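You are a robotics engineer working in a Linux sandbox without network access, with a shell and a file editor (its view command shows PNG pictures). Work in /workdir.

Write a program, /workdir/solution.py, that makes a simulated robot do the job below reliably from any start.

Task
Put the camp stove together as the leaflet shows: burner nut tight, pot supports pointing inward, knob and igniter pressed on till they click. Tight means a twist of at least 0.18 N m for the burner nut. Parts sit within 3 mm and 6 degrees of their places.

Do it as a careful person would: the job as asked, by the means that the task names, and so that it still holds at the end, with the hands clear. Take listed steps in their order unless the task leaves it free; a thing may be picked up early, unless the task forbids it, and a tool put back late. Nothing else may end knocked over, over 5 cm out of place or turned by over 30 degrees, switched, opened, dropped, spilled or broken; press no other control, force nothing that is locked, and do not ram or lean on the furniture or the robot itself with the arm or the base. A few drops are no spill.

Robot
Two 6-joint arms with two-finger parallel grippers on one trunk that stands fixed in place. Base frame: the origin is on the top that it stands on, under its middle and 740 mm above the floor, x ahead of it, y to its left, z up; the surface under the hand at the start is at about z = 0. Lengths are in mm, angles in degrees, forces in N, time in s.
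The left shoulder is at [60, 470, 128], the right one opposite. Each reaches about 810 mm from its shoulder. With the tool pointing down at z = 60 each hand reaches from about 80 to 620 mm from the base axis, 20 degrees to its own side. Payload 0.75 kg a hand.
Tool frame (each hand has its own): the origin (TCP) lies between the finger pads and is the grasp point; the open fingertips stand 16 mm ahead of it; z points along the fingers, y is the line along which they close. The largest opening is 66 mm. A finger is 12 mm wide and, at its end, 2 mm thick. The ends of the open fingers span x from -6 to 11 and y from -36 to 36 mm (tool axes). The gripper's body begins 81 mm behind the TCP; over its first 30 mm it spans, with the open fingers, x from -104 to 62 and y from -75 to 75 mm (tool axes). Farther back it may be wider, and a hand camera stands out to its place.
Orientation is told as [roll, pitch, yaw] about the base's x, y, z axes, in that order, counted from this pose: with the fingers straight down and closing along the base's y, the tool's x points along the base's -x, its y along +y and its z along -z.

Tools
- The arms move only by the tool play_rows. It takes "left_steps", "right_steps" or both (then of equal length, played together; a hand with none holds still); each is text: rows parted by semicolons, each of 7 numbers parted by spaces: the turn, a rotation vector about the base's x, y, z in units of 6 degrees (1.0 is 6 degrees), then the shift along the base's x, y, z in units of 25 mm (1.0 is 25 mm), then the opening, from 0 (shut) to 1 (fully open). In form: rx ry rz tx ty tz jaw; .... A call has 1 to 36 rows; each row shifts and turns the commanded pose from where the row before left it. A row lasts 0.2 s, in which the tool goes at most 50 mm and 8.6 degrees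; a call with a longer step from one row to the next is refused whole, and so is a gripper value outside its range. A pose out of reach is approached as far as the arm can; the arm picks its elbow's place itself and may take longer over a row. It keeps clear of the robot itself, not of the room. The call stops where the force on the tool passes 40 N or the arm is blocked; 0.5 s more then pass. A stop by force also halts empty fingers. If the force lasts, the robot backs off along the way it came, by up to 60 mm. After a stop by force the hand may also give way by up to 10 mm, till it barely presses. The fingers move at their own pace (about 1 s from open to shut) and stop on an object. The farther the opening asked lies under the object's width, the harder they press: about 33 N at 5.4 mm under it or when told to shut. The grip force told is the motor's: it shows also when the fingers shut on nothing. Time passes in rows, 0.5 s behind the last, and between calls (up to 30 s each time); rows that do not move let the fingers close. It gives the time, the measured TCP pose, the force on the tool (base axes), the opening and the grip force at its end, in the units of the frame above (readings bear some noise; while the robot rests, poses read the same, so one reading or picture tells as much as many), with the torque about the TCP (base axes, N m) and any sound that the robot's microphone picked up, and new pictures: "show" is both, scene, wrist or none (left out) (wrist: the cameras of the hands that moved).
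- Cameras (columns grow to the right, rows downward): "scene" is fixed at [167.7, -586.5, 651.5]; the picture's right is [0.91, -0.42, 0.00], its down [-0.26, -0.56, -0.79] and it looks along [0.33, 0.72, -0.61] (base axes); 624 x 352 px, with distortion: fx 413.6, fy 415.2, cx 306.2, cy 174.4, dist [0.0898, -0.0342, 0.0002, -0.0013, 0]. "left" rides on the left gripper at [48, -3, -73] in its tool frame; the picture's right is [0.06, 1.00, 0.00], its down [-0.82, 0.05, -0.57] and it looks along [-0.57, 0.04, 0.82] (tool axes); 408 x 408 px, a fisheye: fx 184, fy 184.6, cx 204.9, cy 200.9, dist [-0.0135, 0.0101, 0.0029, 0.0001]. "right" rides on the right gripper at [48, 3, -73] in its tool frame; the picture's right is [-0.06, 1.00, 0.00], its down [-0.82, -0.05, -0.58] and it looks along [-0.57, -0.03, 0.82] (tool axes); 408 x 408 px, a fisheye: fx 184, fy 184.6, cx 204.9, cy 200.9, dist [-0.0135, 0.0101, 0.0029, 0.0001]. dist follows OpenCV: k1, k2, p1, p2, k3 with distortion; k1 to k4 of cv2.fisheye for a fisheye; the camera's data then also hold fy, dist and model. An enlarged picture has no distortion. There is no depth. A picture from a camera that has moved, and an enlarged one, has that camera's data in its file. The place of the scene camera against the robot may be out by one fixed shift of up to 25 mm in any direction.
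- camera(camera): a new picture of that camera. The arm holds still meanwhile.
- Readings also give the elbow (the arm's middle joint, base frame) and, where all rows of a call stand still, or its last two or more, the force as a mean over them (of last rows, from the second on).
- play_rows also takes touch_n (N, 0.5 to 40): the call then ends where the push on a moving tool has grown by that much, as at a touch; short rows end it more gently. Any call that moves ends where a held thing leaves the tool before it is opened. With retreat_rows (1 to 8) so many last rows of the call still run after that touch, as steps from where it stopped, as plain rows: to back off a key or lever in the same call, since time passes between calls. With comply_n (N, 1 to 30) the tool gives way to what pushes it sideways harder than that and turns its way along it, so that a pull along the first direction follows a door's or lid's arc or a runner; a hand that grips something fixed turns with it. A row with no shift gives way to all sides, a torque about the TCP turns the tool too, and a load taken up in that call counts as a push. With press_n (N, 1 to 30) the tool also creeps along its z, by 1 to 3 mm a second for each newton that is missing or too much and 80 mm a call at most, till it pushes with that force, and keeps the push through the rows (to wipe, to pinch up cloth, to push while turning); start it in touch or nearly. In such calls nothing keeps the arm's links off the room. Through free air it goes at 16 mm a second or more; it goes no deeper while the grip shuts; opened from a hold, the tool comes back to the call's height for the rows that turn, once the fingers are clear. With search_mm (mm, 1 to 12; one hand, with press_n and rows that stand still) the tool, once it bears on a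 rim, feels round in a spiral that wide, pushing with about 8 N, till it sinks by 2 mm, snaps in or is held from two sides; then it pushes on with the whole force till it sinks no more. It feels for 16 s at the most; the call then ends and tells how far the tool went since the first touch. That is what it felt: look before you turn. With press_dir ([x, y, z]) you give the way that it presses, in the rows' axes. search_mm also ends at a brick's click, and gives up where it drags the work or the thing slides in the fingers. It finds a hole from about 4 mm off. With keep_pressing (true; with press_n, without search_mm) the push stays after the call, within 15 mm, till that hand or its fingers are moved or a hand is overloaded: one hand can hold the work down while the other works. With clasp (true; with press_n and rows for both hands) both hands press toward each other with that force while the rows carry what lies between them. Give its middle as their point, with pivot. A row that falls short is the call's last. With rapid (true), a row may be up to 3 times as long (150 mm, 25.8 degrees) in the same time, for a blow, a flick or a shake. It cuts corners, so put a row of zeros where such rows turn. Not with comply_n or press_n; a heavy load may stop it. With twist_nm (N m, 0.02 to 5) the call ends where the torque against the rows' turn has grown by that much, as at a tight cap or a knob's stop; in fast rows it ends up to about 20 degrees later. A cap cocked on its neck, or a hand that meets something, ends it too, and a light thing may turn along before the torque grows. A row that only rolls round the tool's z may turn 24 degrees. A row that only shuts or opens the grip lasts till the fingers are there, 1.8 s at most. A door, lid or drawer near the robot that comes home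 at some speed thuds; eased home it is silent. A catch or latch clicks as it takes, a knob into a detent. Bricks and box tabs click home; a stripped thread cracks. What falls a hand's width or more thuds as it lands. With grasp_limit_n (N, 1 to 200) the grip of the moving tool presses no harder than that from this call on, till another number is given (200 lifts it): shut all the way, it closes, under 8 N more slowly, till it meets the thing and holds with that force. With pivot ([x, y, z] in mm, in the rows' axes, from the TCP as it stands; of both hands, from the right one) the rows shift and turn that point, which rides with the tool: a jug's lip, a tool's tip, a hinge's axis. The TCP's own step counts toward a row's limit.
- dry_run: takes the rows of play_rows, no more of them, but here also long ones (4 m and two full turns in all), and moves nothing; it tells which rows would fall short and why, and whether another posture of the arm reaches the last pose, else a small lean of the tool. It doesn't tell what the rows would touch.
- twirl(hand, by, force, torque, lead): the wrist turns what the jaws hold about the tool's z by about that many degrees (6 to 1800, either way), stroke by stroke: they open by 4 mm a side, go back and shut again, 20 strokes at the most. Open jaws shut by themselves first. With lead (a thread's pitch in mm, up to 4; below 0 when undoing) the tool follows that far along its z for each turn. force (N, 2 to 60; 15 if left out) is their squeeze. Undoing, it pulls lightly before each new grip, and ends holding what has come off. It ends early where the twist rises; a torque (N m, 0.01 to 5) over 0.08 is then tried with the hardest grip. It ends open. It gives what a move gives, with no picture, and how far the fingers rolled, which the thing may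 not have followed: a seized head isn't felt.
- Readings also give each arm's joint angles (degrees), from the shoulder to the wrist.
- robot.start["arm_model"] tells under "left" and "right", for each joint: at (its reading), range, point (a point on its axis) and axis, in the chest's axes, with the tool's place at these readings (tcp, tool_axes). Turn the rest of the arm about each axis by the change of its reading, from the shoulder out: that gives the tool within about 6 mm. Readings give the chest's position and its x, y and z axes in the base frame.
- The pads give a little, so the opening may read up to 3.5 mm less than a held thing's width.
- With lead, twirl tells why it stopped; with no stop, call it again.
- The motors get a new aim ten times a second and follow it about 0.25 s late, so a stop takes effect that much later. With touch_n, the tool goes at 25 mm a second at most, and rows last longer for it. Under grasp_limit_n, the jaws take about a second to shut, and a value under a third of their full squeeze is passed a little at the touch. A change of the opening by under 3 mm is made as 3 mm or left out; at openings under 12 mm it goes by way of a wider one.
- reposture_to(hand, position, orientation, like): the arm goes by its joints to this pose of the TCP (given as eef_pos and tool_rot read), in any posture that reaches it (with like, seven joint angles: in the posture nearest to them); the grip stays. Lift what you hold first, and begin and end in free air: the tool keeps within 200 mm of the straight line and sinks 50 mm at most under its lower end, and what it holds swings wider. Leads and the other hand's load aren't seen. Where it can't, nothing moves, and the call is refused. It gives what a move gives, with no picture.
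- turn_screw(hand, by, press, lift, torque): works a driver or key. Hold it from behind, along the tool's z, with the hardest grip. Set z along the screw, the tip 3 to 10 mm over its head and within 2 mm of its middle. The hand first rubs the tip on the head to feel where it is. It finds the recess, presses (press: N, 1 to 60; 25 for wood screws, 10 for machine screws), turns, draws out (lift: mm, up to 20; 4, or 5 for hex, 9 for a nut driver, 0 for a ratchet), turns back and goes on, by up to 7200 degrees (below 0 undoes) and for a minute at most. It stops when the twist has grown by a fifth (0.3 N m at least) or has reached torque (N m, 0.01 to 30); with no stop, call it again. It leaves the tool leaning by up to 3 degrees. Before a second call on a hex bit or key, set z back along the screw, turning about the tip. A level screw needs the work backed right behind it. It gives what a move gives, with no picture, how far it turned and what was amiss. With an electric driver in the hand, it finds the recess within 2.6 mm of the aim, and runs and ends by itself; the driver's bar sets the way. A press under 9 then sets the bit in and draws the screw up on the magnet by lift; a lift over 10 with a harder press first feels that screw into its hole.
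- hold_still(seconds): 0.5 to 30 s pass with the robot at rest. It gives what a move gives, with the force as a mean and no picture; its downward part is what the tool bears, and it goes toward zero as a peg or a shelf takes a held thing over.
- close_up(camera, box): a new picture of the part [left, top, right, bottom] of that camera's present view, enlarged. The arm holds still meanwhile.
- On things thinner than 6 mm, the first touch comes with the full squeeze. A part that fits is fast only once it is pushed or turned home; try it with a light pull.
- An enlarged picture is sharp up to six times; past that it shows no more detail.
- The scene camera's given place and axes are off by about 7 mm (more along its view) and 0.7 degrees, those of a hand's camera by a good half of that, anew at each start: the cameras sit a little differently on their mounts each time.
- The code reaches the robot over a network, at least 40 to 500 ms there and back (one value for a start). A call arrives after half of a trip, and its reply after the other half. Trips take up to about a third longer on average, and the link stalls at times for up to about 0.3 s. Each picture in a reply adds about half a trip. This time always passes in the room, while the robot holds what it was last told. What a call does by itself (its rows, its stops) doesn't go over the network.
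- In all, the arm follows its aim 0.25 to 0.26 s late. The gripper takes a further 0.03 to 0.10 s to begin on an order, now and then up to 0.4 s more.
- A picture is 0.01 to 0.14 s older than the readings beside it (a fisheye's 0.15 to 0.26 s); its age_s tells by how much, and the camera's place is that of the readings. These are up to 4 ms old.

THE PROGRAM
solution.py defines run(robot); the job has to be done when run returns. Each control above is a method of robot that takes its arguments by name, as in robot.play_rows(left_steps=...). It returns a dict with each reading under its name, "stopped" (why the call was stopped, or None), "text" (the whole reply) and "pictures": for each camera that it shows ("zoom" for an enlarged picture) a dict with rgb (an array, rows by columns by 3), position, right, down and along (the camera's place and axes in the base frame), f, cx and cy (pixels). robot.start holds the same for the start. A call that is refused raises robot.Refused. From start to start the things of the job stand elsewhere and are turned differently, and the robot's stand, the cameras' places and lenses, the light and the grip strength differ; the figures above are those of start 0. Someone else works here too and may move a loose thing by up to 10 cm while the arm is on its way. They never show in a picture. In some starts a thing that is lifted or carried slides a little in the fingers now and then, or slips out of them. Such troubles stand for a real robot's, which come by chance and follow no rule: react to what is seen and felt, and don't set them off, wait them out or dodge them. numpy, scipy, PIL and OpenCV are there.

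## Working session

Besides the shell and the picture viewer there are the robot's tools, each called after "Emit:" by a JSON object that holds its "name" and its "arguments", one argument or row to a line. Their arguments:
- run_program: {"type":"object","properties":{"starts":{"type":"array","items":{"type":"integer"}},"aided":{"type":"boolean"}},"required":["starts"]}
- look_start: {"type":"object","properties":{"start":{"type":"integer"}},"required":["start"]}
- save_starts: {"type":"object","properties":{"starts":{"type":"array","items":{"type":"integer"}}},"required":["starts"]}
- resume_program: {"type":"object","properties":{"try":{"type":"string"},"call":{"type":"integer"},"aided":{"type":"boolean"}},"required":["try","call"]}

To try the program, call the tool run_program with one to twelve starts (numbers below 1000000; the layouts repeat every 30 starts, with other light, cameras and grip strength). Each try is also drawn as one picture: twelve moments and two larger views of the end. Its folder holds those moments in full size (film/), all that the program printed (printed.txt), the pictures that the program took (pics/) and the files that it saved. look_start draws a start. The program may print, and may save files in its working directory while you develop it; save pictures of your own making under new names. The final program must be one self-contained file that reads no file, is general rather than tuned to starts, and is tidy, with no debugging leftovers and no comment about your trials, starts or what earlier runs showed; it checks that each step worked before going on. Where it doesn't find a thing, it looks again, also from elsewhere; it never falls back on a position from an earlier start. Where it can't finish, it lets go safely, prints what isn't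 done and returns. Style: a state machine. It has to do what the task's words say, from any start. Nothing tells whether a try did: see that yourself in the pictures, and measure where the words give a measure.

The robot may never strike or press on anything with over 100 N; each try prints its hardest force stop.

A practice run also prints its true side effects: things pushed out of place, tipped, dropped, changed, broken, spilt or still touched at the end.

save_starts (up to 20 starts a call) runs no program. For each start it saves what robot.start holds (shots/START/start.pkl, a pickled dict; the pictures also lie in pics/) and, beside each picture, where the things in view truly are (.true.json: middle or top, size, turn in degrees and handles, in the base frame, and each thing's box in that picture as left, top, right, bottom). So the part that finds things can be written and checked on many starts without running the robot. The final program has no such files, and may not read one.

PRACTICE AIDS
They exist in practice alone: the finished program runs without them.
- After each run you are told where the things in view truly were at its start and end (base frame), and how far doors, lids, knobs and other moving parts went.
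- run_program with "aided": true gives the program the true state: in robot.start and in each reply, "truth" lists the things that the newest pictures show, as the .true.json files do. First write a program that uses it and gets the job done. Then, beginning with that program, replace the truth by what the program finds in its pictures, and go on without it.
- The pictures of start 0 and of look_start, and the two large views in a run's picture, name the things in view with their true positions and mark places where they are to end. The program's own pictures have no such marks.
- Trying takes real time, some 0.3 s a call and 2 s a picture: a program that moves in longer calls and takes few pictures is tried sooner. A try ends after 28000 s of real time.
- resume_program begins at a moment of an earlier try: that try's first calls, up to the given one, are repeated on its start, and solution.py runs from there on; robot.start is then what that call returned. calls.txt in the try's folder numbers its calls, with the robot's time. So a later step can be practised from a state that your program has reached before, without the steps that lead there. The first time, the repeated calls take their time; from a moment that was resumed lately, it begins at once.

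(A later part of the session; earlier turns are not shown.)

```bash
cd /workdir && cat src/10_geometry* src/20_shapes* src/30_vision*
```

```text
"""Puts a camp stove together with two arms, guided by the hand cameras.

Lengths are in mm and angles in degrees. A pose is a 4 x 4 matrix in the robot's
base frame unless its name says otherwise.
"""
from dataclasses import dataclass, replace
from enum import Enum, IntEnum, auto
from functools import cache, cached_property
from itertools import pairwise

import cv2
import numpy as np
from scipy.ndimage import map_coordinates
from scipy.optimize import least_squares
from scipy.spatial.transform import Rotation


class Trouble(Exception):
    """A step did not work out."""


# ---------------------------------------------------------------- geometry

def shift(x=0.0, y=0.0, z=0.0):
    pose = np.eye(4)
    pose[:3, 3] = x, y, z
    return pose


def about_y(angle):
    c, s = np.cos(np.radians(angle)), np.sin(np.radians(angle))
    return np.array([[c, 0, s, 0], [0, 1, 0, 0], [-s, 0, c, 0], [0, 0, 0, 1]])


def about_z(angle):
    c, s = np.cos(np.radians(angle)), np.sin(np.radians(angle))
    return np.array([[c, -s, 0, 0], [s, c, 0, 0], [0, 0, 1, 0], [0, 0, 0, 1]])


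def from_vector(vector):
    """The pose of a rotation vector and a shift, given as six numbers."""
    pose = shift(*vector[3:])
    pose[:3, :3] = Rotation.from_rotvec(np.radians(vector[:3])).as_matrix()
    return pose


def to_vector(pose):
    return np.r_[np.degrees(Rotation.from_matrix(pose[:3, :3]).as_rotvec()), pose[:3, 3]]


def inverse(pose):
    result = np.eye(4)
    result[:3, :3] = pose[:3, :3].T
    result[:3, 3] = -pose[:3, :3].T @ pose[:3, 3]
    return result


def carry(pose, points):
    """Points of the pose's own frame, told in the frame that the pose is given in."""
    return np.asarray(points, float) @ pose[:3, :3].T + pose[:3, 3]


def origin(pose):
    return pose[:3, 3]


def length(vectors):
    return np.linalg.norm(vectors, axis=-1)


def unit(vectors):
    return vectors / np.maximum(length(vectors), 1e-9)[..., None]


def bearing(vector):
    return np.degrees(np.arctan2(vector[1], vector[0]))


def wrap(angle):
    return (angle + 180) % 360 - 180


def lean(pose):
    """How far the pose's z axis is from upright."""
    return np.degrees(np.arccos(np.clip(pose[2, 2], -1, 1)))


def angle_between(poses, pose):
    """How far each of the poses is turned against one pose."""
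    return np.degrees(np.arccos(np.clip(((poses[..., :3, :3] * pose[:3, :3]).sum((-1, -2)) - 1) / 2, -1, 1)))


def turned_about(point, rotation, pose):
    """The pose, turned by a rotation vector about a point."""
    return from_vector(np.r_[rotation, point]) @ shift(*-np.asarray(point)) @ pose


def standing(x, y, yaw=0.0, z=0.0):
    return shift(x, y, z) @ about_z(yaw)


def pointing_down(yaw, tilt=0.0):
    """A tool whose camera looks toward yaw and whose fingers are raised that way by tilt."""
    return about_z(yaw) @ about_y(180 - tilt)


# -------------------------------------------------------------- kinematics

UPPER_ARM, ELBOW_SET, FOREARM, HAND = 300.0, 60.0, 300.0, 200.0
# Narrower than the joints' ranges: a stretched arm or a straight wrist moves badly.
JOINT_LOW = np.array([-170.0, -95.0, 33.0, -150.0, 12.0, -172.0])
JOINT_HIGH = np.array([170.0, 68.0, 160.0, 150.0, 121.0, 172.0])


def forward(shoulder, q):
    return (shift(*shoulder) @ about_z(q[0]) @ about_y(q[1]) @ shift(ELBOW_SET, 0, UPPER_ARM)
            @ about_y(q[2]) @ shift(z=FOREARM)
            @ about_z(q[3]) @ about_y(q[4]) @ about_z(q[5]) @ shift(z=HAND))


def backward(shoulder, poses):
    """The joint angles of one or many tool poses, elbow up; the arm is straight if it is too far."""
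    x, y, z = np.moveaxis(poses[..., :3, 3] - HAND * poses[..., :3, 2] - shoulder, -1, 0)
    upper, kink = np.hypot(UPPER_ARM, ELBOW_SET), np.arctan2(ELBOW_SET, UPPER_ARM)
    bend = np.arccos(np.clip((x * x + y * y + z * z - upper ** 2 - FOREARM ** 2) / (2 * upper * FOREARM), -1, 1))
    turn = np.arctan2(y, x)
    rise = np.arctan2(np.hypot(x, y), z) - np.arctan2(FOREARM * np.sin(bend), upper + FOREARM * np.cos(bend))
    side = np.stack([-np.sin(turn), np.cos(turn), 0 * turn], -1)
    along = np.stack([np.cos(turn) * np.sin(rise + bend), np.sin(turn) * np.sin(rise + bend), np.cos(rise + bend)], -1)
    hand = np.stack([np.cross(side, along), side, along], -2) @ poses[..., :3, :3]
    return np.degrees(np.stack([turn, rise - kink, bend + kink, np.arctan2(hand[..., 1, 2], hand[..., 0, 2]),
                                np.arccos(np.clip(hand[..., 2, 2], -1, 1)),
                                np.arctan2(hand[..., 2, 1], -hand[..., 2, 0])], -1))


# ------------------------------------------------------------ solids and edges

@dataclass(frozen=True)
class Solid:
    """A box between two corners in its pose's frame, or the upright cylinder within that box."""
    low: np.ndarray
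    high: np.ndarray
    round: bool
    pose: np.ndarray

    def moved(self, pose):
        return replace(self, pose=pose @ self.pose)

    def distance(self, points):
        points = carry(inverse(self.pose), points)
        gaps = np.maximum(self.low - points, points - self.high)
        if self.round:
            gaps = np.stack([length(points[..., :2]) - self.high[0], gaps[..., 2]], -1)
        return length(np.maximum(gaps, 0)) + np.minimum(gaps.max(-1), 0)

    def hides(self, points, eye, margin):
        """Which points the solid, grown by the margin, hides from the eye."""
        points, eye = carry(inverse(self.pose), points), carry(inverse(self.pose), eye)
        ray = np.where(np.abs(eye - points) < 1e-6, 1e-6, eye - points)
        enter, leave = np.sort([(self.low - margin - points) / ray, (self.high + margin - points) / ray], axis=0)
        enter, leave = np.maximum(enter.max(1), 0), np.minimum(leave.min(1), 1)
        if not self.round:
            return enter < leave
        nearest = np.clip(-(points * ray)[:, :2].sum(1) / (ray[:, :2] ** 2).sum(1), enter, leave)
        return (enter < leave) & (length((points + nearest[:, None] * ray)[:, :2]) < self.high[0] + margin)


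def box(low, high):
    return Solid(np.array(low, float), np.array(high, float), False, np.eye(4))


def cylinder(radius, low, high, x=0.0, y=0.0):
    return Solid(np.array([-radius, -radius, low]), np.array([radius, radius, high]), True, shift(x, y))


def footprint(solids, height):
    """Gives a function that tells how far points of the table lie outside the solids' cut at this height."""
    return lambda points: np.min([solid.distance(points + (0, 0, height)) for solid in solids], axis=0)


def unhidden(points, eye, solids, margin):
    seen = np.ones(len(points), bool)
    for solid in solids:
        seen &= ~solid.hides(points, eye, margin)
    return seen


# What an edge's inner side has more of than its outer side, as red, green, blue.
ANY, WHITER, GREENER = np.zeros(3), np.array([0.4, 0.4, 0.8]), np.array([-1.2, 1.0, 0.2])
DARKER, YELLOWER, BLUER = np.full(3, -0.6), np.array([0.9, 0.4, 0]), np.array([-0.8, 0, 1.3])


def edge_line(start, end, count, inward=(0, 0, 0), contrast=ANY):
    """Edge samples, one to a row: place, direction, inner side and contrast."""
    start, end = np.array(start, float), np.array(end, float)
    along = 0.1 + 0.8 * (np.arange(count) + 0.5) / count
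    return np.c_[start + along[:, None] * (end - start),
                 np.tile(np.r_[unit(end - start), unit(np.array(inward, float)), contrast], (count, 1))]


def edge_arc(centre, radius, count, contrast=ANY, first=0.0, last=360.0):
    angle = np.radians(np.linspace(first, last, count, endpoint=False))
    out = np.c_[np.cos(angle), np.sin(angle), 0 * angle]
    return np.c_[centre + radius * out, np.cross([0, 0, 1], out), -out, np.tile(contrast, (count, 1))]


def edge_rectangle(half_x, half_y, counts, contrast):
    edges = []
    for s in (1, -1):
        edges.append(edge_line((-half_x, s * half_y, 0), (half_x, s * half_y, 0), counts[0], (0, -s, 0), contrast))
        edges.append(edge_line((s * half_x, -half_y, 0), (s * half_x, half_y, 0), counts[1], (-s, 0, 0), contrast))
    return np.vstack(edges)


def carry_edges(pose, edges):
    turn = pose[:3, :3].T
    return np.c_[carry(pose, edges[:, :3]), edges[:, 3:6] @ turn, edges[:, 6:9] @ turn, edges[:, 9:]]


# ---------------------------------------------------------------- the hand

# The fingertips' middle and end in the tool frame, and the widest opening.
TIP_X, TIP_Z, OPENING = 3.5, 16.0, 66.0
FINGERTIPS = shift(TIP_X, 0, TIP_Z)


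def finger_corners(width, side):
    """A finger's outline as its camera sees it, from its back over the tip to its far edge."""
    corners = np.array([(8.76, 10.8, -4), (4.97, 1.38, TIP_Z), (4.97, -0.07, TIP_Z),
                        (-4.96, -0.07, TIP_Z), (-12, 1.87, -4)])
    return (corners + (TIP_X, width / 2, 0)) * (1, side, 1)


def finger_edges(width):
    edges = []
    for side in (1, -1):
        back, outer, near, far, flank = finger_corners(width, side)
        edges += [edge_line(back, outer, 12, (0, 0, -1), DARKER), edge_line(outer, near, 2, (0, 0, -1), DARKER),
                  edge_line(near, far, 12, (0, side, 0), DARKER), edge_line(far, flank, 12, (0, side, 0), DARKER)]
    return np.vstack(edges)


def behind_fingers(points, eye, width, margin=0.012):
    """Which points, given in the tool frame, lie in line with a finger as seen from the eye."""
    rays = unit(points - eye)
    hidden = np.zeros(len(points), bool)
    for side in (1, -1):
        corners = finger_corners(width, side) - eye
        normals = unit(np.cross(corners[:-1], corners[1:]))
        normals *= np.sign(normals @ (corners[0] + corners[-1]))[:, None]
        hidden |= (rays @ normals.T > -margin).all(-1)
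    return hidden


@cache
def hand_balls(width):
    """Balls that cover the hand at an opening: their middles in the tool frame, and their radii."""
    balls = []
    for back in (0, 5, 10, 16, 23, 31, 40, 50, 61):
        balls += [(x, side * (width / 2 + out), TIP_Z - back, 0.6 + 0.09 * back)
                  for x in np.linspace(-1.5 - 0.385 * back, 8.5 + 0.35 * back, 3)
                  for out in (0, min(2 + 0.46 * back, 26)) for side in (1, -1)]
    balls += [(x, y, z, 8) for x, z in ((-18, -68), (2, -68), (22, -68), (-18, -95), (22, -95))
              for y in np.linspace(-74, 74, 11)]
    balls += [(x, y, z, 6) for x in (44, 62) for y in (-8, 8) for z in (-70, -91)]
    balls += [(x, y, z, 8) for x in np.linspace(-33, -111, 6) for y in (-21, 0, 21) for z in (-92, -133)]
    balls += [(0, 0, z, 45) for z in (-130, -165, -200)]
    balls = np.array(balls)
    return balls[:, :3], balls[:, 3]


def opening_for(shape):
    return min(OPENING, shape.width + (12 if shape.lying else 17))


@dataclass(frozen=True, eq=False)
class Grip:
    """A way to hold a thing."""
    held: np.ndarray    # the thing's pose in the tool frame
    tilt: float         # between the fingers and the thing's axis
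    cost: float


def grip_down_to(height, tilt, yaw=0.0, cost=0.0, x=TIP_X):
    """The grip whose fingertips reach down to this height, with the thing's z axis at the tool's x."""
    inset = 5.0
    height += inset * (abs(np.cos(np.radians(tilt))) + abs(np.sin(np.radians(tilt))))
    return Grip(inverse(shift(z=height) @ pointing_down(yaw, tilt) @ shift(-x, 0, inset - TIP_Z)), tilt, cost)


# --------------------------------------------------------------- the things

class Colour(IntEnum):
    WOOD = 0
    DARK = 1
    GREY = 2
    BRASS = 3
    COPPER = 4
    RED = 5
    GREEN = 6
    HIDDEN = 7


ANY_SPIN = np.array([about_z(angle) for angle in range(0, 360, 10)])
TILTS = {0: 0.0, 10: 0.15, 20: 0.4, 30: 0.9, 40: 1.8, -15: 0.8}     # and what each costs


class Turned:
    """A round part. Its frame has the origin at the middle of its foot and z along its axis."""
    spins = ANY_SPIN    # the turns about its axis at which a grip may be made
    least_share = 0.5   # of its edges must be found for it to count as seen

    def __init__(self, name, cylinders, circles, paint, bite, tilts=TILTS):
        """Takes its cylinders (radius, from z, to z), the circles that show as edges (radius, z), the
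        colours that show on circles (colour, radius, z), and how far below its top the fingertips reach."""
        self.name, self.cylinders, self.circles, self.paint, self.bite = name, cylinders, circles, paint, bite
        self.solids = [cylinder(*sizes) for sizes in cylinders]
        self.radius = max(radius for radius, _, _ in cylinders)
        self.height = max(high for _, _, high in cylinders)
        self.width = 2 * self.radius
        self.colour = paint[0][0]
        self.grips = [grip_down_to(self.height - bite, tilt, cost=cost) for tilt, cost in tilts.items()]
        self.landmarks = np.vstack([edge_arc((0, 0, z), self.radius, 8)[:, :3] for z in (0, self.height)])
        # How it rests on the table: a slim part on its side, another on its foot.
        self.lying = self.height > self.width
        self.rest = shift(z=self.radius) @ about_y(90) @ shift(z=-self.height / 2) if self.lying else np.eye(4)

    def edges(self, eye):
        """The edges that are seen from the eye, in the thing's frame."""
        edges = [edge_arc((0, 0, z), radius, int(14 + 2 * radius)) for radius, z in self.circles]
        for radius, low, high in self.cylinders:
            spread = np.degrees(np.arccos(min(1.0, radius / max(length(eye[:2]), 1e-6))))
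            if spread > 30:
                for side in (1, -1):
                    x, y, _ = carry(about_z(bearing(eye) + side * spread), (radius, 0, 0))
                    edges.append(edge_line((x, y, low), (x, y, high), int(2 + (high - low) / 2.5)))
        edges = np.vstack(edges)
        return edges[unhidden(edges[:, :3], eye, self.solids, -0.15)]


class Support:
    """A pot support. Its frame has the origin under its leg and its arm along -x."""
    name, width, radius, height, bite, lying = "pot support", 5.0, 30.0, 74.0, 48.0, False
    rest, spins, least_share = np.eye(4), np.eye(4)[None], 0.5
    solids = [box((-7, -2.5, 0), (7, 2.5, 72)), box((-30, -2.5, 58), (10, 2.5, 72))]
    landmarks = np.array([(7, 0, 0), (-7, 0, 0), (10, 0, 74), (-30, 0, 74)], float)
    # Held low, it does not swing in the pads. The camera sees the foot only from the side without the arm.
    grips = [grip_down_to(26, tilt, yaw, cost)
             for tilt, yaw, cost in ((0, 180, 0), (15, 180, 1.5), (-15, 180, 2), (0, 0, 4), (15, 0, 4.5))]

    def edges(self, eye):
        ridge = [(9.85, 73.9)] + [(10 - 4 * k, 74 - 1.2 * (k % 2)) for k in range(1, 10)] + [(-29.85, 73.9)]
        # From afar its top mirrors the bright ceiling; in the hand, whatever is near.
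        contrast, across, along = (BLUER, 2, 3) if length(eye - (0, 0, 74)) > 85 else (ANY, 5, 1)
        edges = [edge_line((x, -2, z), (x, 2, z), across) for x, z in ridge[1:-1]]
        edges += [edge_line((x, -2.2, z), (x, 2.2, z), 8, (-x, 0, 0), contrast) for x, z in (ridge[0], ridge[-1])]
        edges.append(edge_line((7, -2.2, 0), (7, 2.2, 0), 8))
< truncated lines 358-442 >
...t_seat(75, 6.4)])] + 4 * [(SUPPORT, SOCKET_SEATS)]
         + [(IGNITER, [Seat(shift(*STOVE.hole[:2], 7.5), 13, 1.1)]),
            (KNOB, [Seat(shift(*STOVE.stem[:2], 21), 13, 1.0)])])


# ------------------------------------------------------------------ vision

TABLE_COLOUR = np.array([1.0, 0.9, 0.75], np.float32)
# Each Colour against the table's, in logarithms: brightness, red over green, blue over green.
TINTS = np.array([(-0.08, 0.01, -0.03), (-0.78, -0.10, 0.20), (-0.03, -0.08, 0.13), (-0.08, 0.05, -0.50),
                  (-0.30, 0.26, -0.39), (-0.65, 0.64, 0.09), (-0.22, -0.37, 0.0)], np.float32)
CELL = 2.0  # of the maps in which things are sought


def camera_pose(picture):
    pose = shift(*picture["position"])
    axes = np.array([picture["right"], picture["down"], picture["along"]], float).T
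    pose[:3, :3] = Rotation.from_matrix(axes).as_matrix()
    return pose


def lens_pixels(picture, points):
    """Where points of the camera's frame show in a picture."""
    centre = np.array([picture["cx"], picture["cy"]])
    if picture.get("model") != "fisheye":
        return centre + picture["f"] * points[..., :2] / np.maximum(points[..., 2:], 1e-3)
    off = np.maximum(length(points[..., :2]), 1e-9)
    angle = np.arctan2(off, points[..., 2])
    bent = angle * np.polyval(np.r_[picture["dist"][::-1], 1], angle ** 2)
    return centre + points[..., :2] * (bent / off)[..., None] * (picture["f"], picture["fy"])


def map_cells(xs, ys, height):
    x, y = np.meshgrid(xs, ys, indexing="ij")
    return np.stack([x, y, np.full(x.shape, height)], -1)


def wood_colour(picture):
    """The table's colour in a wide picture, or None if too little of it shows."""
    cells = map_cells(np.arange(100, 500, 8), np.arange(-440, 440, 8), 0.0).reshape(-1, 3)
    pixels = np.rint(lens_pixels(picture, carry(inverse(camera_pose(picture)), cells))).astype(int)
    x, y = pixels[length(pixels - (picture["cx"], picture["cy"])) < 150].T
    colours = cv2.blur(picture["rgb"].astype(np.float32), (3, 3))[y, x] + 1
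    red, green, blue = colours.T
    wood = (red > 70) & (np.abs(green / red - 0.9) < 0.18) & (np.abs(blue / green - 0.82) < 0.16)
    return np.median(colours[wood], axis=0) if wood.sum() > 100 else None


def classify(colours):
    """The Colour nearest to each of these balanced colours."""
    red, green, blue = np.moveaxis(np.log((colours + 0.03) / (TABLE_COLOUR + 0.03)), -1, 0)
    tints = np.stack([green, red - green, blue - green], -1)
    return length((tints[..., None, :] - TINTS) * np.float32([0.35, 1.0, 0.8])).argmin(-1)


def best_place(cells, inner, outer, outline, reach, yaws):
    """Lays an outline over a map at each place and yaw; gives the best score and that pose.

    outline(points) tells how far points lie outside the thing, which is no wider than reach
    about its origin. The score is the mean of inner within it plus the mean of outer round it.
    """
    span = CELL * np.arange(-int(reach / CELL) - 8, int(reach / CELL) + 9)
    best = -np.inf, None
    for yaw in yaws:
        gap = outline(carry(about_z(-yaw), map_cells(span, span, 0.0)))
        within, around = (gap < 0).astype(np.float32), ((gap > 4) & (gap < 14)).astype(np.float32)
        scores = (cv2.filter2D(inner, -1, within / within.sum(), borderType=cv2.BORDER_CONSTANT)
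                  + cv2.filter2D(outer, -1, around / around.sum(), borderType=cv2.BORDER_CONSTANT))
        if scores.max() > best[0]:
            best = scores.max(), standing(*cells.reshape(-1, 3)[scores.argmax(), :2], yaw)
    return best


@dataclass
class Match:
    """A shape laid over a picture."""
    pose: np.ndarray
    share: float        # of its visible edge samples, those that were found
    found: int
    spread: np.ndarray  # covariance of the pose, in its own frame


class View:
    """A hand camera's picture, balanced on the table's colour, with the camera's true place."""

    def __init__(self, picture, arm):
        self.picture = picture
        self.joints = backward(arm.shoulder, camera_pose(picture) @ inverse(arm.told_mount))
        self.arm = arm
        self.width = arm.width
        self.colour = picture["rgb"].astype(np.float32) * (TABLE_COLOUR / arm.wood)
        self.smooth = cv2.GaussianBlur(self.colour, (0, 0), 0.8)
        self.size = np.array(self.colour.shape[1::-1])

    @property
    def tool(self):
        return self.arm.pose_at(self.joints)

    @property
    def camera(self):
        return self.tool @ self.arm.mount

    def eye_in(self, pose):
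        return carry(inverse(pose), origin(self.camera))

    def pixels(self, pose, points):
        return lens_pixels(self.picture, carry(inverse(self.camera) @ pose, points))

    def shows(self, pose, points, blockers):
        """Which points of a thing are in the picture and behind neither a finger nor a blocker."""
        pixels = self.pixels(pose, points)
        return (((pixels > 3) & (pixels < self.size - 4)).all(-1)
                & ~behind_fingers(carry(inverse(self.tool) @ pose, points), origin(self.arm.mount), self.width)
                & unhidden(carry(pose, points), origin(self.camera), blockers, 1.0))

    def _indices(self, pose, points):
        x, y = np.moveaxis(np.clip(np.rint(self.pixels(pose, points)), 0, self.size - 1).astype(int), -1, 0)
        return y, x

    def colours_at(self, pose, points):
        return self.smooth[self._indices(pose, points)]

    # Seeking things in a wide picture

    @cached_property
    def labels(self):
        """The Colour of each pixel; the hand and the picture's rim count as hidden."""
        labels = classify(self.colour)
        y, x = np.indices(labels.shape)
        labels[(np.hypot(x - self.picture["cx"], y - self.picture["cy"]) > 185) | (y > 330)] = Colour.HIDDEN
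        for side in (1, -1):
            tip = self.pixels(self.tool, finger_corners(self.width, side)[2])
            out, down = side * (x - tip[0]), y - tip[1]
            labels[(out > 0.25 * down - 7) & (down > 0.2 * out - 7)] = Colour.HIDDEN
        return labels

    def labels_at(self, points):
        return self.labels[self._indices(np.eye(4), points)]

    def seek(self, colour, height, outline, reach, yaws=(0,), known=()):
        """Seeks an outline of this colour at this height, apart from the known solids; see best_place."""
        x, y, _ = carry(self.camera, (0, 0, 170))
        cells = map_cells(np.arange(x - 300, min(x + 300, 720), CELL), np.arange(y - 300, y + 300, CELL), height)
        labels = self.labels_at(cells)
        coloured = np.flatnonzero(labels == colour)
        eye, points = origin(self.camera), cells.reshape(-1, 3)[coloured]
        free = unhidden(eye + (points - eye) * eye[2] / (eye[2] - height), eye, known, 5.0)
        labels.flat[coloured[~free]] = Colour.HIDDEN
        gains = np.full(len(Colour), 0.3, np.float32)
        gains[[Colour.WOOD, Colour.HIDDEN, colour]] = -0.3, -0.5, 1.0
        return best_place(cells, gains[labels], -(labels == colour).astype(np.float32), outline, reach, yaws)

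    def hole_in_wood(self, pose, place):
        """How much darker than the wood all round it the darkest spot near this place is."""
        centres = place + map_cells(np.arange(-12, 13, 2), np.arange(-12, 13, 2), 0.0).reshape(-1, 3)
        rings = centres[:, None] + edge_arc((0, 0, 0), 14, 12)[:, :3]
        wooden = (self.labels_at(carry(pose, rings)) == Colour.WOOD).mean(1) > 0.7
        return (wooden * (self.colours_at(pose, rings).mean(-1).min(1) - self.colours_at(pose, centres).mean(-1))).max()

    # Fitting a shape's edges

    def _normals(self, pose, edges):
        """The samples' pixels, and the directions across their edges toward the inner side."""
        here, ahead, inner = self.pixels(pose, edges[:, :3] + 0.1 * np.stack([0 * edges[:, :3], edges[:, 3:6],
                                                                              edges[:, 6:9]]))
        normals = unit(ahead - here)[:, ::-1] * (-1, 1)
        return here, normals * np.where(((inner - here) * normals).sum(1) < 0, -1, 1)[:, None]

    @staticmethod
    def _strength(step, contrast):
        return np.where(contrast.any(-1), (step * contrast).sum(-1), length(step))

    def _candidates(self, pose, edges, reach, turns):
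        """The few poses within reach (along the pose's axes) at which the edges fit roughly."""
        middle = edges[:, :3].mean(0)
        eye = self.eye_in(pose)
        distance = length(eye - middle)
        sight = unit(eye - middle)
        across = unit(np.cross(sight, (0.1, 0.2, 1.0)))
        axes = np.array([across, np.cross(sight, across), sight])
        pixel = 1 / length(np.diff(self.pixels(pose, [middle, middle + across]), axis=0))[0]
        blur = np.clip(max(reach) / pixel / 16, 1.5, 4.0)
        step = 1.3 * blur * pixel
        steps = step * np.array([1, 1, min(8.0, 0.7 * distance / length(edges[:, :3] - middle).max())])
        counts = (np.abs(axes) @ reach / steps).astype(int)
        grid = np.stack(np.meshgrid(*[s * np.arange(-n, n + 1) for s, n in zip(steps, counts)]), -1).reshape(-1, 3) @ axes
        grid = grid[(np.abs(grid) <= np.array(reach) + step).all(1)].astype(np.float32)
        soft = cv2.GaussianBlur(self.colour, (0, 0), blur)
        slope_y, slope_x = (np.pad(s * 2.5 * blur, ((1, 1), (1, 1), (0, 0))) for s in np.gradient(soft, axis=(0, 1)))
        few = edges[::1 + len(edges) // 130]
        contrast = few[:, 9:].astype(np.float32)
        found = []
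        for turn in turns:
            turned = pose @ turned_about(middle, turn, np.eye(4))
            normals = self._normals(turned, few)[1].astype(np.float32)
            for some in np.array_split(grid, 1 + len(grid) // 3000):
                pixels = np.rint(self.pixels(turned, few[:, :3] + some[:, None])) + 1
                x, y = np.clip(pixels, 0, self.size + 1).astype(int).transpose(2, 0, 1)
                rise = slope_x[y, x] * normals[:, :1] + slope_y[y, x] * normals[:, 1:]
                score = np.tanh(self._strength(rise, contrast) / 0.3).sum(1)
                found += [(score[i], turned, some[i]) for i in np.argsort(-score)[:12]]
        chosen = []
        for _, turned, move in sorted(found, key=lambda item: -item[0]):
            if len(chosen) < 4 and all(np.abs(axes @ (move - other) / steps).max() > 1.5 for _, other in chosen):
                chosen.append((turned, move))
        return [turned @ shift(*move) for turned, move in chosen], 2 * blur

    def _trace(self, pose, edges, reach):
        """For each sample, the nearest strong edge within reach (pixels) across it."""
        pixels, normals = self._normals(pose, edges)
        offsets = np.arange(-np.ceil(reach) - 1.5, np.ceil(reach) + 1.6, 0.5)
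        x, y = (pixels[:, None] + offsets[:, None] * normals[:, None]).transpose(2, 0, 1)
        profile = np.stack([map_coordinates(self.smooth[..., c], [y, x], order=1, mode="nearest") for c in range(3)], -1)
        strength = self._strength(profile[:, 4:] - profile[:, :-4], edges[:, None, 9:])
        before, peak, after, offsets = strength[:, :-2], strength[:, 1:-1], strength[:, 2:], offsets[3:-3]
        worth = np.where((peak >= before) & (peak > after) & (peak > 0.045), np.sqrt(np.abs(peak)), 0)
        best = (np.arange(len(edges)), (worth * np.exp(-(offsets / reach) ** 2)).argmax(1))
        fine = 0.25 * (before - after)[best] / np.minimum((before - 2 * peak + after)[best], -1e-9)
        ok = worth[best] > 0
        return ok, (pixels + (offsets[best[1]] + np.where(ok, fine, 0))[:, None] * normals)[ok], normals[ok]

    def _refine(self, pose, outline, expected, doubt, reach):
        """Draws the outline onto the picture's edges, held to the expected pose by its doubt."""
        nudges = [from_vector(1e-3 * axis) for axis in np.eye(6)]
        prior = np.diag(1 / np.square(doubt))
        for span in (reach, 0.7 * reach, 0.5 * reach, 2.5, 2.0):
            span = max(span, 2.0)
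            edges = outline(pose)
            if len(edges) < 12:
                return None
            ok, marks, normals = self._trace(pose, edges, span)
            points = edges[ok, :3]
            for _ in range(3):
                moved = np.stack([points] + [carry(nudge, points) for nudge in nudges])
                gaps = ((self.pixels(pose, moved) - marks) * normals).sum(-1)
                jacobian = (gaps[1:] - gaps[0]).T / 1e-3
                weights = 1 / (1 + (gaps[0] / (0.3 * span)) ** 2) / (0.5 * span) ** 2
                information = jacobian.T @ (weights[:, None] * jacobian)
                pull = jacobian.T @ (weights * gaps[0]) + prior @ to_vector(inverse(expected) @ pose)
                pose = pose @ from_vector(-np.linalg.solve(information + prior, pull))
        found = np.exp(-(gaps[0] / 1.3) ** 2).sum()
        return Match(pose, found / len(edges), int(found), np.linalg.inv(information + 1e-4 * np.eye(6)))

    def match(self, expected, edges_from, reach, doubt, turns=((0, 0, 0),), blockers=None):
        """Finds a shape near its expected pose; edges_from(eye) gives its edges in its own frame.

        It is sought within reach along its axes and at these turns (rotation vectors). doubt is how
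        far each of its three turns and three shifts may be off. Without blockers, nothing hides it.
        """
        def outline(pose):
            edges = edges_from(self.eye_in(pose))
            return edges if blockers is None else edges[self.shows(pose, edges[:, :3], blockers)]

        nothing = Match(expected, 0.0, 0, np.eye(6))
        if len(outline(expected)) < 12:
            return nothing
        starts, span = self._candidates(expected, outline(expected), reach, turns)
        matches = [self._refine(start, outline, expected, np.array(doubt, float), span) for start in starts]
        return max(filter(None, matches), key=lambda match: match.share * match.found, default=nothing)

    def match_resting(self, shape, expected, blockers, reach, swivel=0.0, sag=0.5, rise=5.0):
        """Finds a thing that may have slid by reach, swivelled, risen or sunk, and seem tilted by sag."""
        up = expected[2, :3]
        upright = np.abs(up) > 0.7
        turns = np.linspace(-swivel, swivel, 1 + 2 * int(swivel / 3))[:, None] * up
        doubt = np.r_[np.where(upright, swivel + 2, sag), np.where(upright, rise, reach)]
        return self.match(expected, shape.edges, np.where(upright, rise, reach), doubt, turns, blockers)

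    def paint_share(self, shape, pose, blockers):
        """How much of a round part's paint shows in its own colour at this pose."""
        shares = []
        for colour, radius, height in shape.paint:
            points = edge_arc((0, 0, height), radius, 24)[:, :3]
            points = points[self.shows(pose, points, blockers) & unhidden(points, self.eye_in(pose), shape.solids, -0.15)]
            if len(points):
                shares.append(np.mean(classify(self.colours_at(pose, points)) == colour))
        return np.mean(shares) if shares else 0.0
```

```bash
cd /workdir && sed -n 215,311p src/20_shapes.py; cat src/40_arm.py
```

```text
    def edges(self, eye):
        ridge = [(9.85, 73.9)] + [(10 - 4 * k, 74 - 1.2 * (k % 2)) for k in range(1, 10)] + [(-29.85, 73.9)]
        # From afar its top mirrors the bright ceiling; in the hand, whatever is near.
        contrast, across, along = (BLUER, 2, 3) if length(eye - (0, 0, 74)) > 85 else (ANY, 5, 1)
        edges = [edge_line((x, -2, z), (x, 2, z), across) for x, z in ridge[1:-1]]
        edges += [edge_line((x, -2.2, z), (x, 2.2, z), 8, (-x, 0, 0), contrast) for x, z in (ridge[0], ridge[-1])]
        edges.append(edge_line((7, -2.2, 0), (7, 2.2, 0), 8))
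        for y in (2.45, -2.45):
            edges += [edge_line((a[0], y, a[1]), (b[0], y, b[1]), along, (0, -y, 0), contrast)
                      for a, b in pairwise(ridge)]
            edges += [edge_line((7, y, 0), (7, y, 50), 16), edge_line((10, y, 66), (10, y, 74), 2)]
        edges = np.vstack(edges)
        return edges[unhidden(edges[:, :3], eye, self.solids, -0.3)]


class Stove:
    """The stove's base. Its frame has the origin under the burner post and the control tab along -y."""
    name, width, bite, lying = "stove base", 9.0, 25.0, False
    spins, least_share = ANY_SPIN, 0.7      # its sockets alone would also fit a quarter turn off
    radius, top, tab_side, tab_end, post_top = 80.0, 20.5, 52.0, 126.0, 85.0
    stem, hole = (28.0, -104.0, 34.0), (-30.0, -104.0, 20.5)
    sockets = [about_z(45 + 90 * k) @ shift(60, 0, 39) for k in range(4)]
    solids = ([cylinder(radius, 0, top), box((-tab_side, -tab_end, 0), (tab_side, 0, top)),
               cylinder(4.5, top, post_top), cylinder(3, top, stem[2], *stem[:2])]
              + [box((-12, -7, -18), (12, 7, 0)).moved(socket) for socket in sockets])
    landmarks = np.vstack([edge_arc((0, 0, top), radius, 16)[:, :3],
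                           [(x, -y, 20) for x in (-52, 0, 52, 64) for y in (90, 126)]])
    grips = [grip_down_to(height, tilt, cost=cost + extra)
             for height, extra in ((60, 0), (77, 2)) for tilt, cost in TILTS.items()]

    def edges(self, eye):
        side, end, top = self.tab_side, self.tab_end, self.top
        rim = np.vstack([edge_arc((0, 0, 16.8), self.radius, 50, GREENER, -45, 225),
                         edge_line((-side, -end, top), (side, -end, top), 18, (0, 1, 0), GREENER)]
                        + [edge_line((x, -66, top), (x, -end, top), 12, (-x, 0, 0), GREENER) for x in (side, -side)])
        socket = np.vstack([edge_rectangle(12, 7, (7, 4), WHITER), edge_rectangle(7.35, 2.8, (5, 2), -WHITER)])
        return np.vstack([rim, edge_arc(self.hole, 6.1, 14, DARKER), edge_arc(self.stem, 2.05, 6, YELLOWER),
                          edge_arc((0, 0, self.post_top), 3.05, 8, YELLOWER)]
                         + [carry_edges(place, socket) for place in self.sockets])


class Block:
    """The wooden block that the supports stand in. Its frame has the origin under their middle."""
    name = "wooden block"
    solids = [box((-75, -57.5, 0), (75, 122.5, 20))]
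    slots = [standing(x, y, 0 if x > 0 else 180, 6) for x in (44, -44) for y in (32.5, -32.5)]
    hole = (0, 92, 20)


class Leaflet:
    """The leaflet's stand. Its frame has the origin under the middle of its front edge and x to its back."""
    name = "leaflet"
    solids = [box((0, -210, -9), (193, 210, 4)), box((-4, -215, 0), (30, 215, 310)).moved(about_y(30))]


COLLAR = Turned("air collar", [(12, 0, 18)], [(11.65, 18), (6.17, 18), (12, 0.2)], [(Colour.BRASS, 9, 18)], 13)
GUARD = Turned("wind guard", [(29, 0, 13)], [(29, 13), (27.4, 13), (29, 0)], [(Colour.GREY, 18, 13)], 10)
HEAD = Turned("burner head", [(19, 0, 23)], [(18.7, 23), (6.2, 23), (19, 0.2)], [(Colour.COPPER, 13, 23)], 10)
DISC = Turned("flame disc", [(23, 0, 9)], [(22.75, 9), (6.17, 9), (23, 0.2)], [(Colour.DARK, 15, 9)], 7.5)
NUT = Turned("burner nut", [(13, 0, 12)], [(12.65, 12), (5.55, 12), (13, 0.2)], [(Colour.BRASS, 9, 12)], 10)
KNOB = Turned("gas knob", [(15, 0, 17), (13, 17, 19)], [(13, 19), (15, 17), (15, 0)], [(Colour.RED, 9, 19)], 15)
IGNITER = Turned("igniter", [(6, 1.5, 14), (10, 14, 27), (7, 27, 32), (6, 32, 33)],
                 [(4.5, 0), (6, 1.5), (10, 14), (10, 27), (7, 27), (7, 32), (6, 33)],
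                 [(Colour.DARK, 10, 20), (Colour.DARK, 6, 6), (Colour.COPPER, 7, 30)], 16.5,
                 {**TILTS, -45: 0.0, -40: 0.3, -90: 0.0, 90: 0.0, -70: 0.4, 110: 0.4, -110: 0.8, 70: 0.8, 130: 1.5})
SUPPORT, STOVE, BLOCK, LEAFLET = Support(), Stove(), Block(), Leaflet()
SPIN_GRIP = grip_down_to(3.8, 0, x=0.0)     # holds the nut on the wrist's axis
PULL_GRIP = grip_down_to(5.5, 0)            # holds it with the pads' whole width, well clear of the disc

TABLE = box((-70, -900, -50), (900, 900, 0))
ROBOT = [cylinder(50, 0, 55), cylinder(33, 55, 105), cylinder(22, 105, 600, -8),
         cylinder(105, 0, 25, 55, 470), cylinder(105, 0, 25, 55, -470),
         cylinder(70, 25, 170, 60, 470), cylinder(70, 25, 170, 60, -470)]


@dataclass(frozen=True, eq=False)
class Seat:
    """Where a part belongs."""
    pose: np.ndarray    # in the stove's frame
    entry: float        # how far above it the part first meets the stove
    perch: float = 0.0  # how far above it the part rests till it is screwed or clicked home


def post_seat(height, perch=0.0):
    return Seat(shift(z=height), STOVE.post_top - height, perch)


SOCKET_SEATS = [Seat(socket @ shift(z=-15), 15) for socket in STOVE.sockets]

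# The leaflet's steps: each part and the seats that it may take.
STEPS = ([(COLLAR, [post_seat(22)]), (GUARD, [post_seat(40)]), (HEAD, [post_seat(43)]), (DISC, [post_seat(66)]),
          (NUT, [post_seat(75, 6.4)])] + 4 * [(SUPPORT, SOCKET_SEATS)]
         + [(IGNITER, [Seat(shift(*STOVE.hole[:2], 7.5), 13, 1.1)]),
            (KNOB, [Seat(shift(*STOVE.stem[:2], 21), 13, 1.0)])])


# -------------------------------------------------------------------- arms

# How far each joint's command must lead before friction lets the joint move, with the hand 450 mm out.
STICTION = np.array([0.08, 0.67, 0.30, 0.11, 0.15, 0.09])
STIFFNESS = np.radians([43e3, 265e3, 227e3, 10e3, 37e3, 10.4e3])   # N mm for a degree of lead
SAG = np.array([0, 1.3, 0, 0, 0, 0])    # how far the joints hang below their commands


class Link:
    """The way to the robot; it keeps the newest readings and counts the clicks that are heard."""

    def __init__(self, robot):
        self.robot = robot
        self.readings = dict(robot.start)
        self.snaps = 0

    def call(self, control, **arguments):
        try:
            reply = getattr(self.robot, control)(**arguments)
        except self.robot.Refused as refusal:
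            raise Trouble(f"{control} was refused: {refusal}") from refusal
        self.readings.update(reply)
        self.snaps += any(line.startswith("heard") and ("snap" in line or "click" in line)
                          for line in reply["text"].splitlines())
        return reply


class Arm:
    """One arm. Its poses are true ones: the readings, put right by what its camera has seen."""

    def __init__(self, link, side):
        self.link, self.side = link, side
        start = link.robot.start
        self.shoulder = np.add(start["arm_model"][side]["point"][1], start["chest position"])
        self.sign = np.sign(self.shoulder[1])
        self.lens = start["pictures"][side]
        self.told_mount = inverse(self._read_pose()) @ camera_pose(self.lens)
        self.fingers_mount = self.mount = self.told_mount
        self.offsets = np.zeros(6)
        self.aim = self.joints
        self.jaw = OPENING
        self.wood = np.array([195.0, 175.0, 146.0], np.float32)
        self.balance(self.lens)

    def _read_pose(self):
        pose = shift(*self.link.readings[self.side + "_eef_pos"])
        pose[:3, :3] = Rotation.from_euler("xyz", self.link.readings[self.side + "_tool_rot"], degrees=True).as_matrix()
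        return pose @ about_y(180)

    @property
    def joints(self):
        return backward(self.shoulder, self._read_pose())

    @property
    def width(self):
        return self.link.readings[self.side + "_width"]

    @property
    def push(self):
        """The force with which the hand bears down, friction included."""
        return self.link.readings[self.side + "_force"][2]

    @property
    def twist(self):
        """The torque with which the hand turns what it holds clockwise."""
        return -np.dot(self.link.readings[self.side + "_wrist_torque"], self.pose[:3, 2])

    @property
    def pose(self):
        return self.pose_at(self.joints)

    @property
    def stiction(self):
        """The joints' friction as a lead; the shoulder's grows with the load that it bears."""
        return STICTION * (1, length((origin(self.pose) - self.shoulder)[:2]) / 450, 1, 1, 1, 1)

    def pose_at(self, joints):
        return forward(self.shoulder, joints + self.offsets)

    def joints_for(self, poses):
        return backward(self.shoulder, poses) - self.offsets

    def slack(self, poses):
        """How far each pose is from the joints' limits and from bringing the forearm to the trunk; below 0 it is out."""
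        joints, shoulder = self.joints_for(poses), self.shoulder[:2]
        reach = poses[..., :2, 3] - HAND * poses[..., :2, 2] - shoulder
        nearest = shoulder + np.clip(-(reach @ shoulder) / (reach ** 2).sum(-1), 0, 1)[..., None] * reach
        return np.minimum(np.minimum(joints - JOINT_LOW, JOINT_HIGH - joints).min(-1), (length(nearest) - 58) / 2)

    def azimuth(self, point):
        return bearing(np.asarray(point)[:2] - self.shoulder[:2])

    # Moving

    def _rows(self, aims):
        """The rows that take the command through these joint angles, cut to the allowed size."""
        rows, last = [], self.aim
        for aim in aims:
            a, b = forward(self.shoulder, last - SAG), forward(self.shoulder, aim - SAG)
            most = 8.0 if (aim - last)[:5].any() else 22.0
            pieces = 1 + int(max(angle_between(a, b) / most, length(origin(b) - origin(a)) / 45))
            for k in range(1, pieces + 1):
                b = forward(self.shoulder, last + (aim - last) * k / pieces - SAG)
                numbers = np.r_[to_vector(b @ inverse(a))[:3] / 6, (origin(b) - origin(a)) / 25, self.jaw / OPENING]
                rows.append(" ".join(f"{number:.4f}" for number in numbers))
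                a = b
            last = aim
        return rows

    def command(self, aims, **options):
        """Plays commanded joint angles and gives the reply."""
        rows = self._rows(aims)
        self.aim = np.array(aims[-1])
        for first in range(0, len(rows), 36):
            reply = self.link.call("play_rows", **{self.side + "_steps": ";".join(rows[first:first + 36])}, **options)
            if reply["stopped"] or "out of reach" in reply["text"]:
                self.aim = self.joints
                break
        return reply

    def follow(self, path, rest=1, touching=False, **options):
        """Moves through joint angles, each joint's command leading by its friction."""
        before, stiction = self.joints, self.stiction
        lead = np.clip(self.aim - before, -stiction, stiction)
        aims, last = [], before
        for k, joints in enumerate(path):
            ahead = path[min(k + 1, len(path) - 1)] - last
            lead = np.where(np.abs(ahead) > 0.04, np.sign(ahead) * stiction, lead)
            aims.append(joints + lead)
            last = joints
        reply = self.command(aims + aims[-1:] * rest, **options)
        if not touching:
            if reply["stopped"] or "out of reach" in reply["text"]:
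                raise Trouble(f"the {self.side} arm was held up ({reply['stopped'] or 'out of reach'})")
            now, stiction = self.joints, self.stiction
            moved = (now - before) * np.sign(lead) > 0.12
            self.aim = now + np.where(moved, np.sign(lead) * stiction, np.clip(self.aim - now, -stiction, stiction))
        return reply

    def line(self, start, end, step):
        """Joint angles along the straight way between two poses, easing in and out."""
        turn, move = to_vector(end @ inverse(start))[:3], origin(end) - origin(start)
        count = 1 + int(1.3 * max(length(move) / step, length(turn) / 6))
        share = np.arange(1, count + 1) / count
        share = 0.4 * share + 0.6 * share ** 2 * (3 - 2 * share)
        return [self.joints_for(shift(*s * move) @ turned_about(origin(start), s * turn, start)) for s in share]

    def swing(self, start, end):
        """Joint angles along the joints' own straight way between two poses."""
        first, last = self.joints_for(start), self.joints_for(end)
        count = 1 + int(max(np.abs(last - first).max() / 7, length(origin(end) - origin(start)) / 32))
        return [first + (last - first) * k / count for k in range(1, count + 1)]

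    def glide(self, pose, step=15.0, **options):
        return self.follow(self.line(self.pose, pose, step), **options)

    def settle(self, pose, point=FINGERTIPS, across=0.6, height=1.0):
        """Corrects the hand till a point of it is where it would be at the pose, asking less with each try."""
        for ease in np.linspace(1, 2.5, 8):
            miss = origin(self.pose @ point) - origin(pose @ point)
            if length(miss[:2]) < ease * across and abs(miss[2]) < ease * height:
                return
            self.follow([self.joints_for(pose)], rest=2)

    def strain(self, joints, point, force):
        """The lead that makes the joints push with this force (a vector) at a point of the tool."""
        places = np.array([origin(self.pose_at(joints + nudge) @ point) for nudge in 1e-3 * np.eye(6)])
        rates = (places - origin(self.pose_at(joints) @ point)) / 1e-3
        return np.degrees(rates @ force) / STIFFNESS

    def press(self, pose, point, force, rows=6):
        """Moves toward the pose while a downward push at a point of the tool grows to this force."""
        start, joints = self.aim, self.joints_for(pose)
        strain = self.strain(joints, point, (0, 0, -force))
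        end = joints + strain + np.clip(3 * strain, -self.stiction, self.stiction)
        return self.command([start + (end - start) * min(1, k / rows) for k in range(1, rows + 3)])

    def roll(self, angle, step=8.0, **options):
        """Turns the wrist alone, to this commanded angle."""
        start, count = self.aim, 1 + int(abs(angle - self.aim[5]) / step)
        return self.command([np.r_[start[:5], start[5] + (angle - start[5]) * min(1, k / count)]
                             for k in range(1, count + 3)], **options)

    def relax(self):
        self.command([self.joints] * 2)

    def set_jaw(self, width):
        self.jaw = float(np.clip(width, 0, OPENING))
        self.command([self.aim] * 2)

    # Seeing

    def balance(self, picture):
        wood = wood_colour(picture)
        if wood is not None:
            self.wood = wood

    def look(self):
        picture = self.link.call("camera", camera=self.side)["pictures"][self.side]
        self.balance(picture)
        return View(picture, self)

    def look_at(self, points, margin=0.0):
        """An enlarged picture that takes in these points and a margin round them."""
        local = carry(inverse(self.pose @ self.mount), np.atleast_2d(points))
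        pixels = lens_pixels(self.lens, local)
        extra = self.lens["f"] * np.arctan(margin / length(local))[:, None]
        low, high = (pixels - extra).min(0), (pixels + extra).max(0)
        middle, half = (low + high) / 2, np.maximum((high - low) / 2, 34)
        margins = np.where(half < 45, 15, 45)   # a wide picture is stretched too much near the rim
        low, high = np.clip(middle - half, margins, 320), np.clip(middle + half, 88, 408 - margins)
        reply = self.link.call("close_up", camera=self.side, box=[int(v) for v in np.r_[low, high]])
        return View(reply["pictures"]["zoom"], self)

    def find_fingers(self):
        """Finds where the camera really sits, from how the open fingers show in it."""
        edges = carry_edges(inverse(FINGERTIPS), finger_edges(self.width))
        view = self.look_at(carry(self.pose @ FINGERTIPS, edges[:, :3]), 12)
        expected = view.tool @ FINGERTIPS
        match = view.match(expected, lambda eye: edges, (14, 12, 14), (0.3, 0.3, 0.3, 8, 8, 8))
        if match.share < 0.6:
            raise Trouble(f"the {self.side} camera does not make out its fingers")
        self.fingers_mount = self.mount = FINGERTIPS @ inverse(match.pose) @ view.camera


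class Calibration:
    """Works out the arms' joint offsets from the poses in which their cameras saw the stove."""
    DOUBT = np.r_[[1.8] * 6, [0.25] * 3, 0.7, 0.7, 0.3]
    LOOSENESS = np.diag(np.square([0.15, 0.15, 0.15, 0.7, 0.7, 0.7]))

    def __init__(self, arms, stove):
        self.arms = arms
        self.errors = np.zeros((len(arms), 12))     # of each arm's joints and camera mount
        self.place = np.r_[origin(stove)[:2], bearing(stove[:3, 0])]
        self.sightings = []
        self.misfit = 0.0                           # of the sighting that fits worst

    def _mount(self, index, errors):
        return FINGERTIPS @ from_vector(errors[6:]) @ inverse(FINGERTIPS) @ self.arms[index].fingers_mount

    def _misfits(self, unknowns):
        errors, stove = unknowns[:-3].reshape(self.errors.shape), standing(*unknowns[-3:])
        mounts = [self._mount(index, row) for index, row in enumerate(errors)]
        parts = [(errors / self.DOUBT).ravel()]
        for index, joints, camera_in_stove, weight in self.sightings:
            camera = forward(self.arms[index].shoulder, joints + errors[index, :6]) @ mounts[index]
            parts.append(weight @ to_vector(camera_in_stove @ inverse(camera) @ stove))
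        return np.concatenate(parts)

    def add(self, view, match):
        """Takes in a sighting of the stove."""
        weight = np.linalg.inv(np.linalg.cholesky(match.spread + self.LOOSENESS))
        self.sightings.append((self.arms.index(view.arm), view.joints, inverse(match.pose) @ view.camera, weight))
        fit = least_squares(self._misfits, np.r_[self.errors.ravel(), self.place], loss="soft_l1", f_scale=2.0,
                            xtol=1e-5, ftol=1e-4)
        self.errors, self.place = fit.x[:-3].reshape(self.errors.shape), fit.x[-3:]
        for index, arm in enumerate(self.arms):
            arm.offsets, arm.mount = self.errors[index, :6], self._mount(index, self.errors[index])
        self.misfit = length(fit.fun[self.errors.size:].reshape(-1, 6)).max()
```

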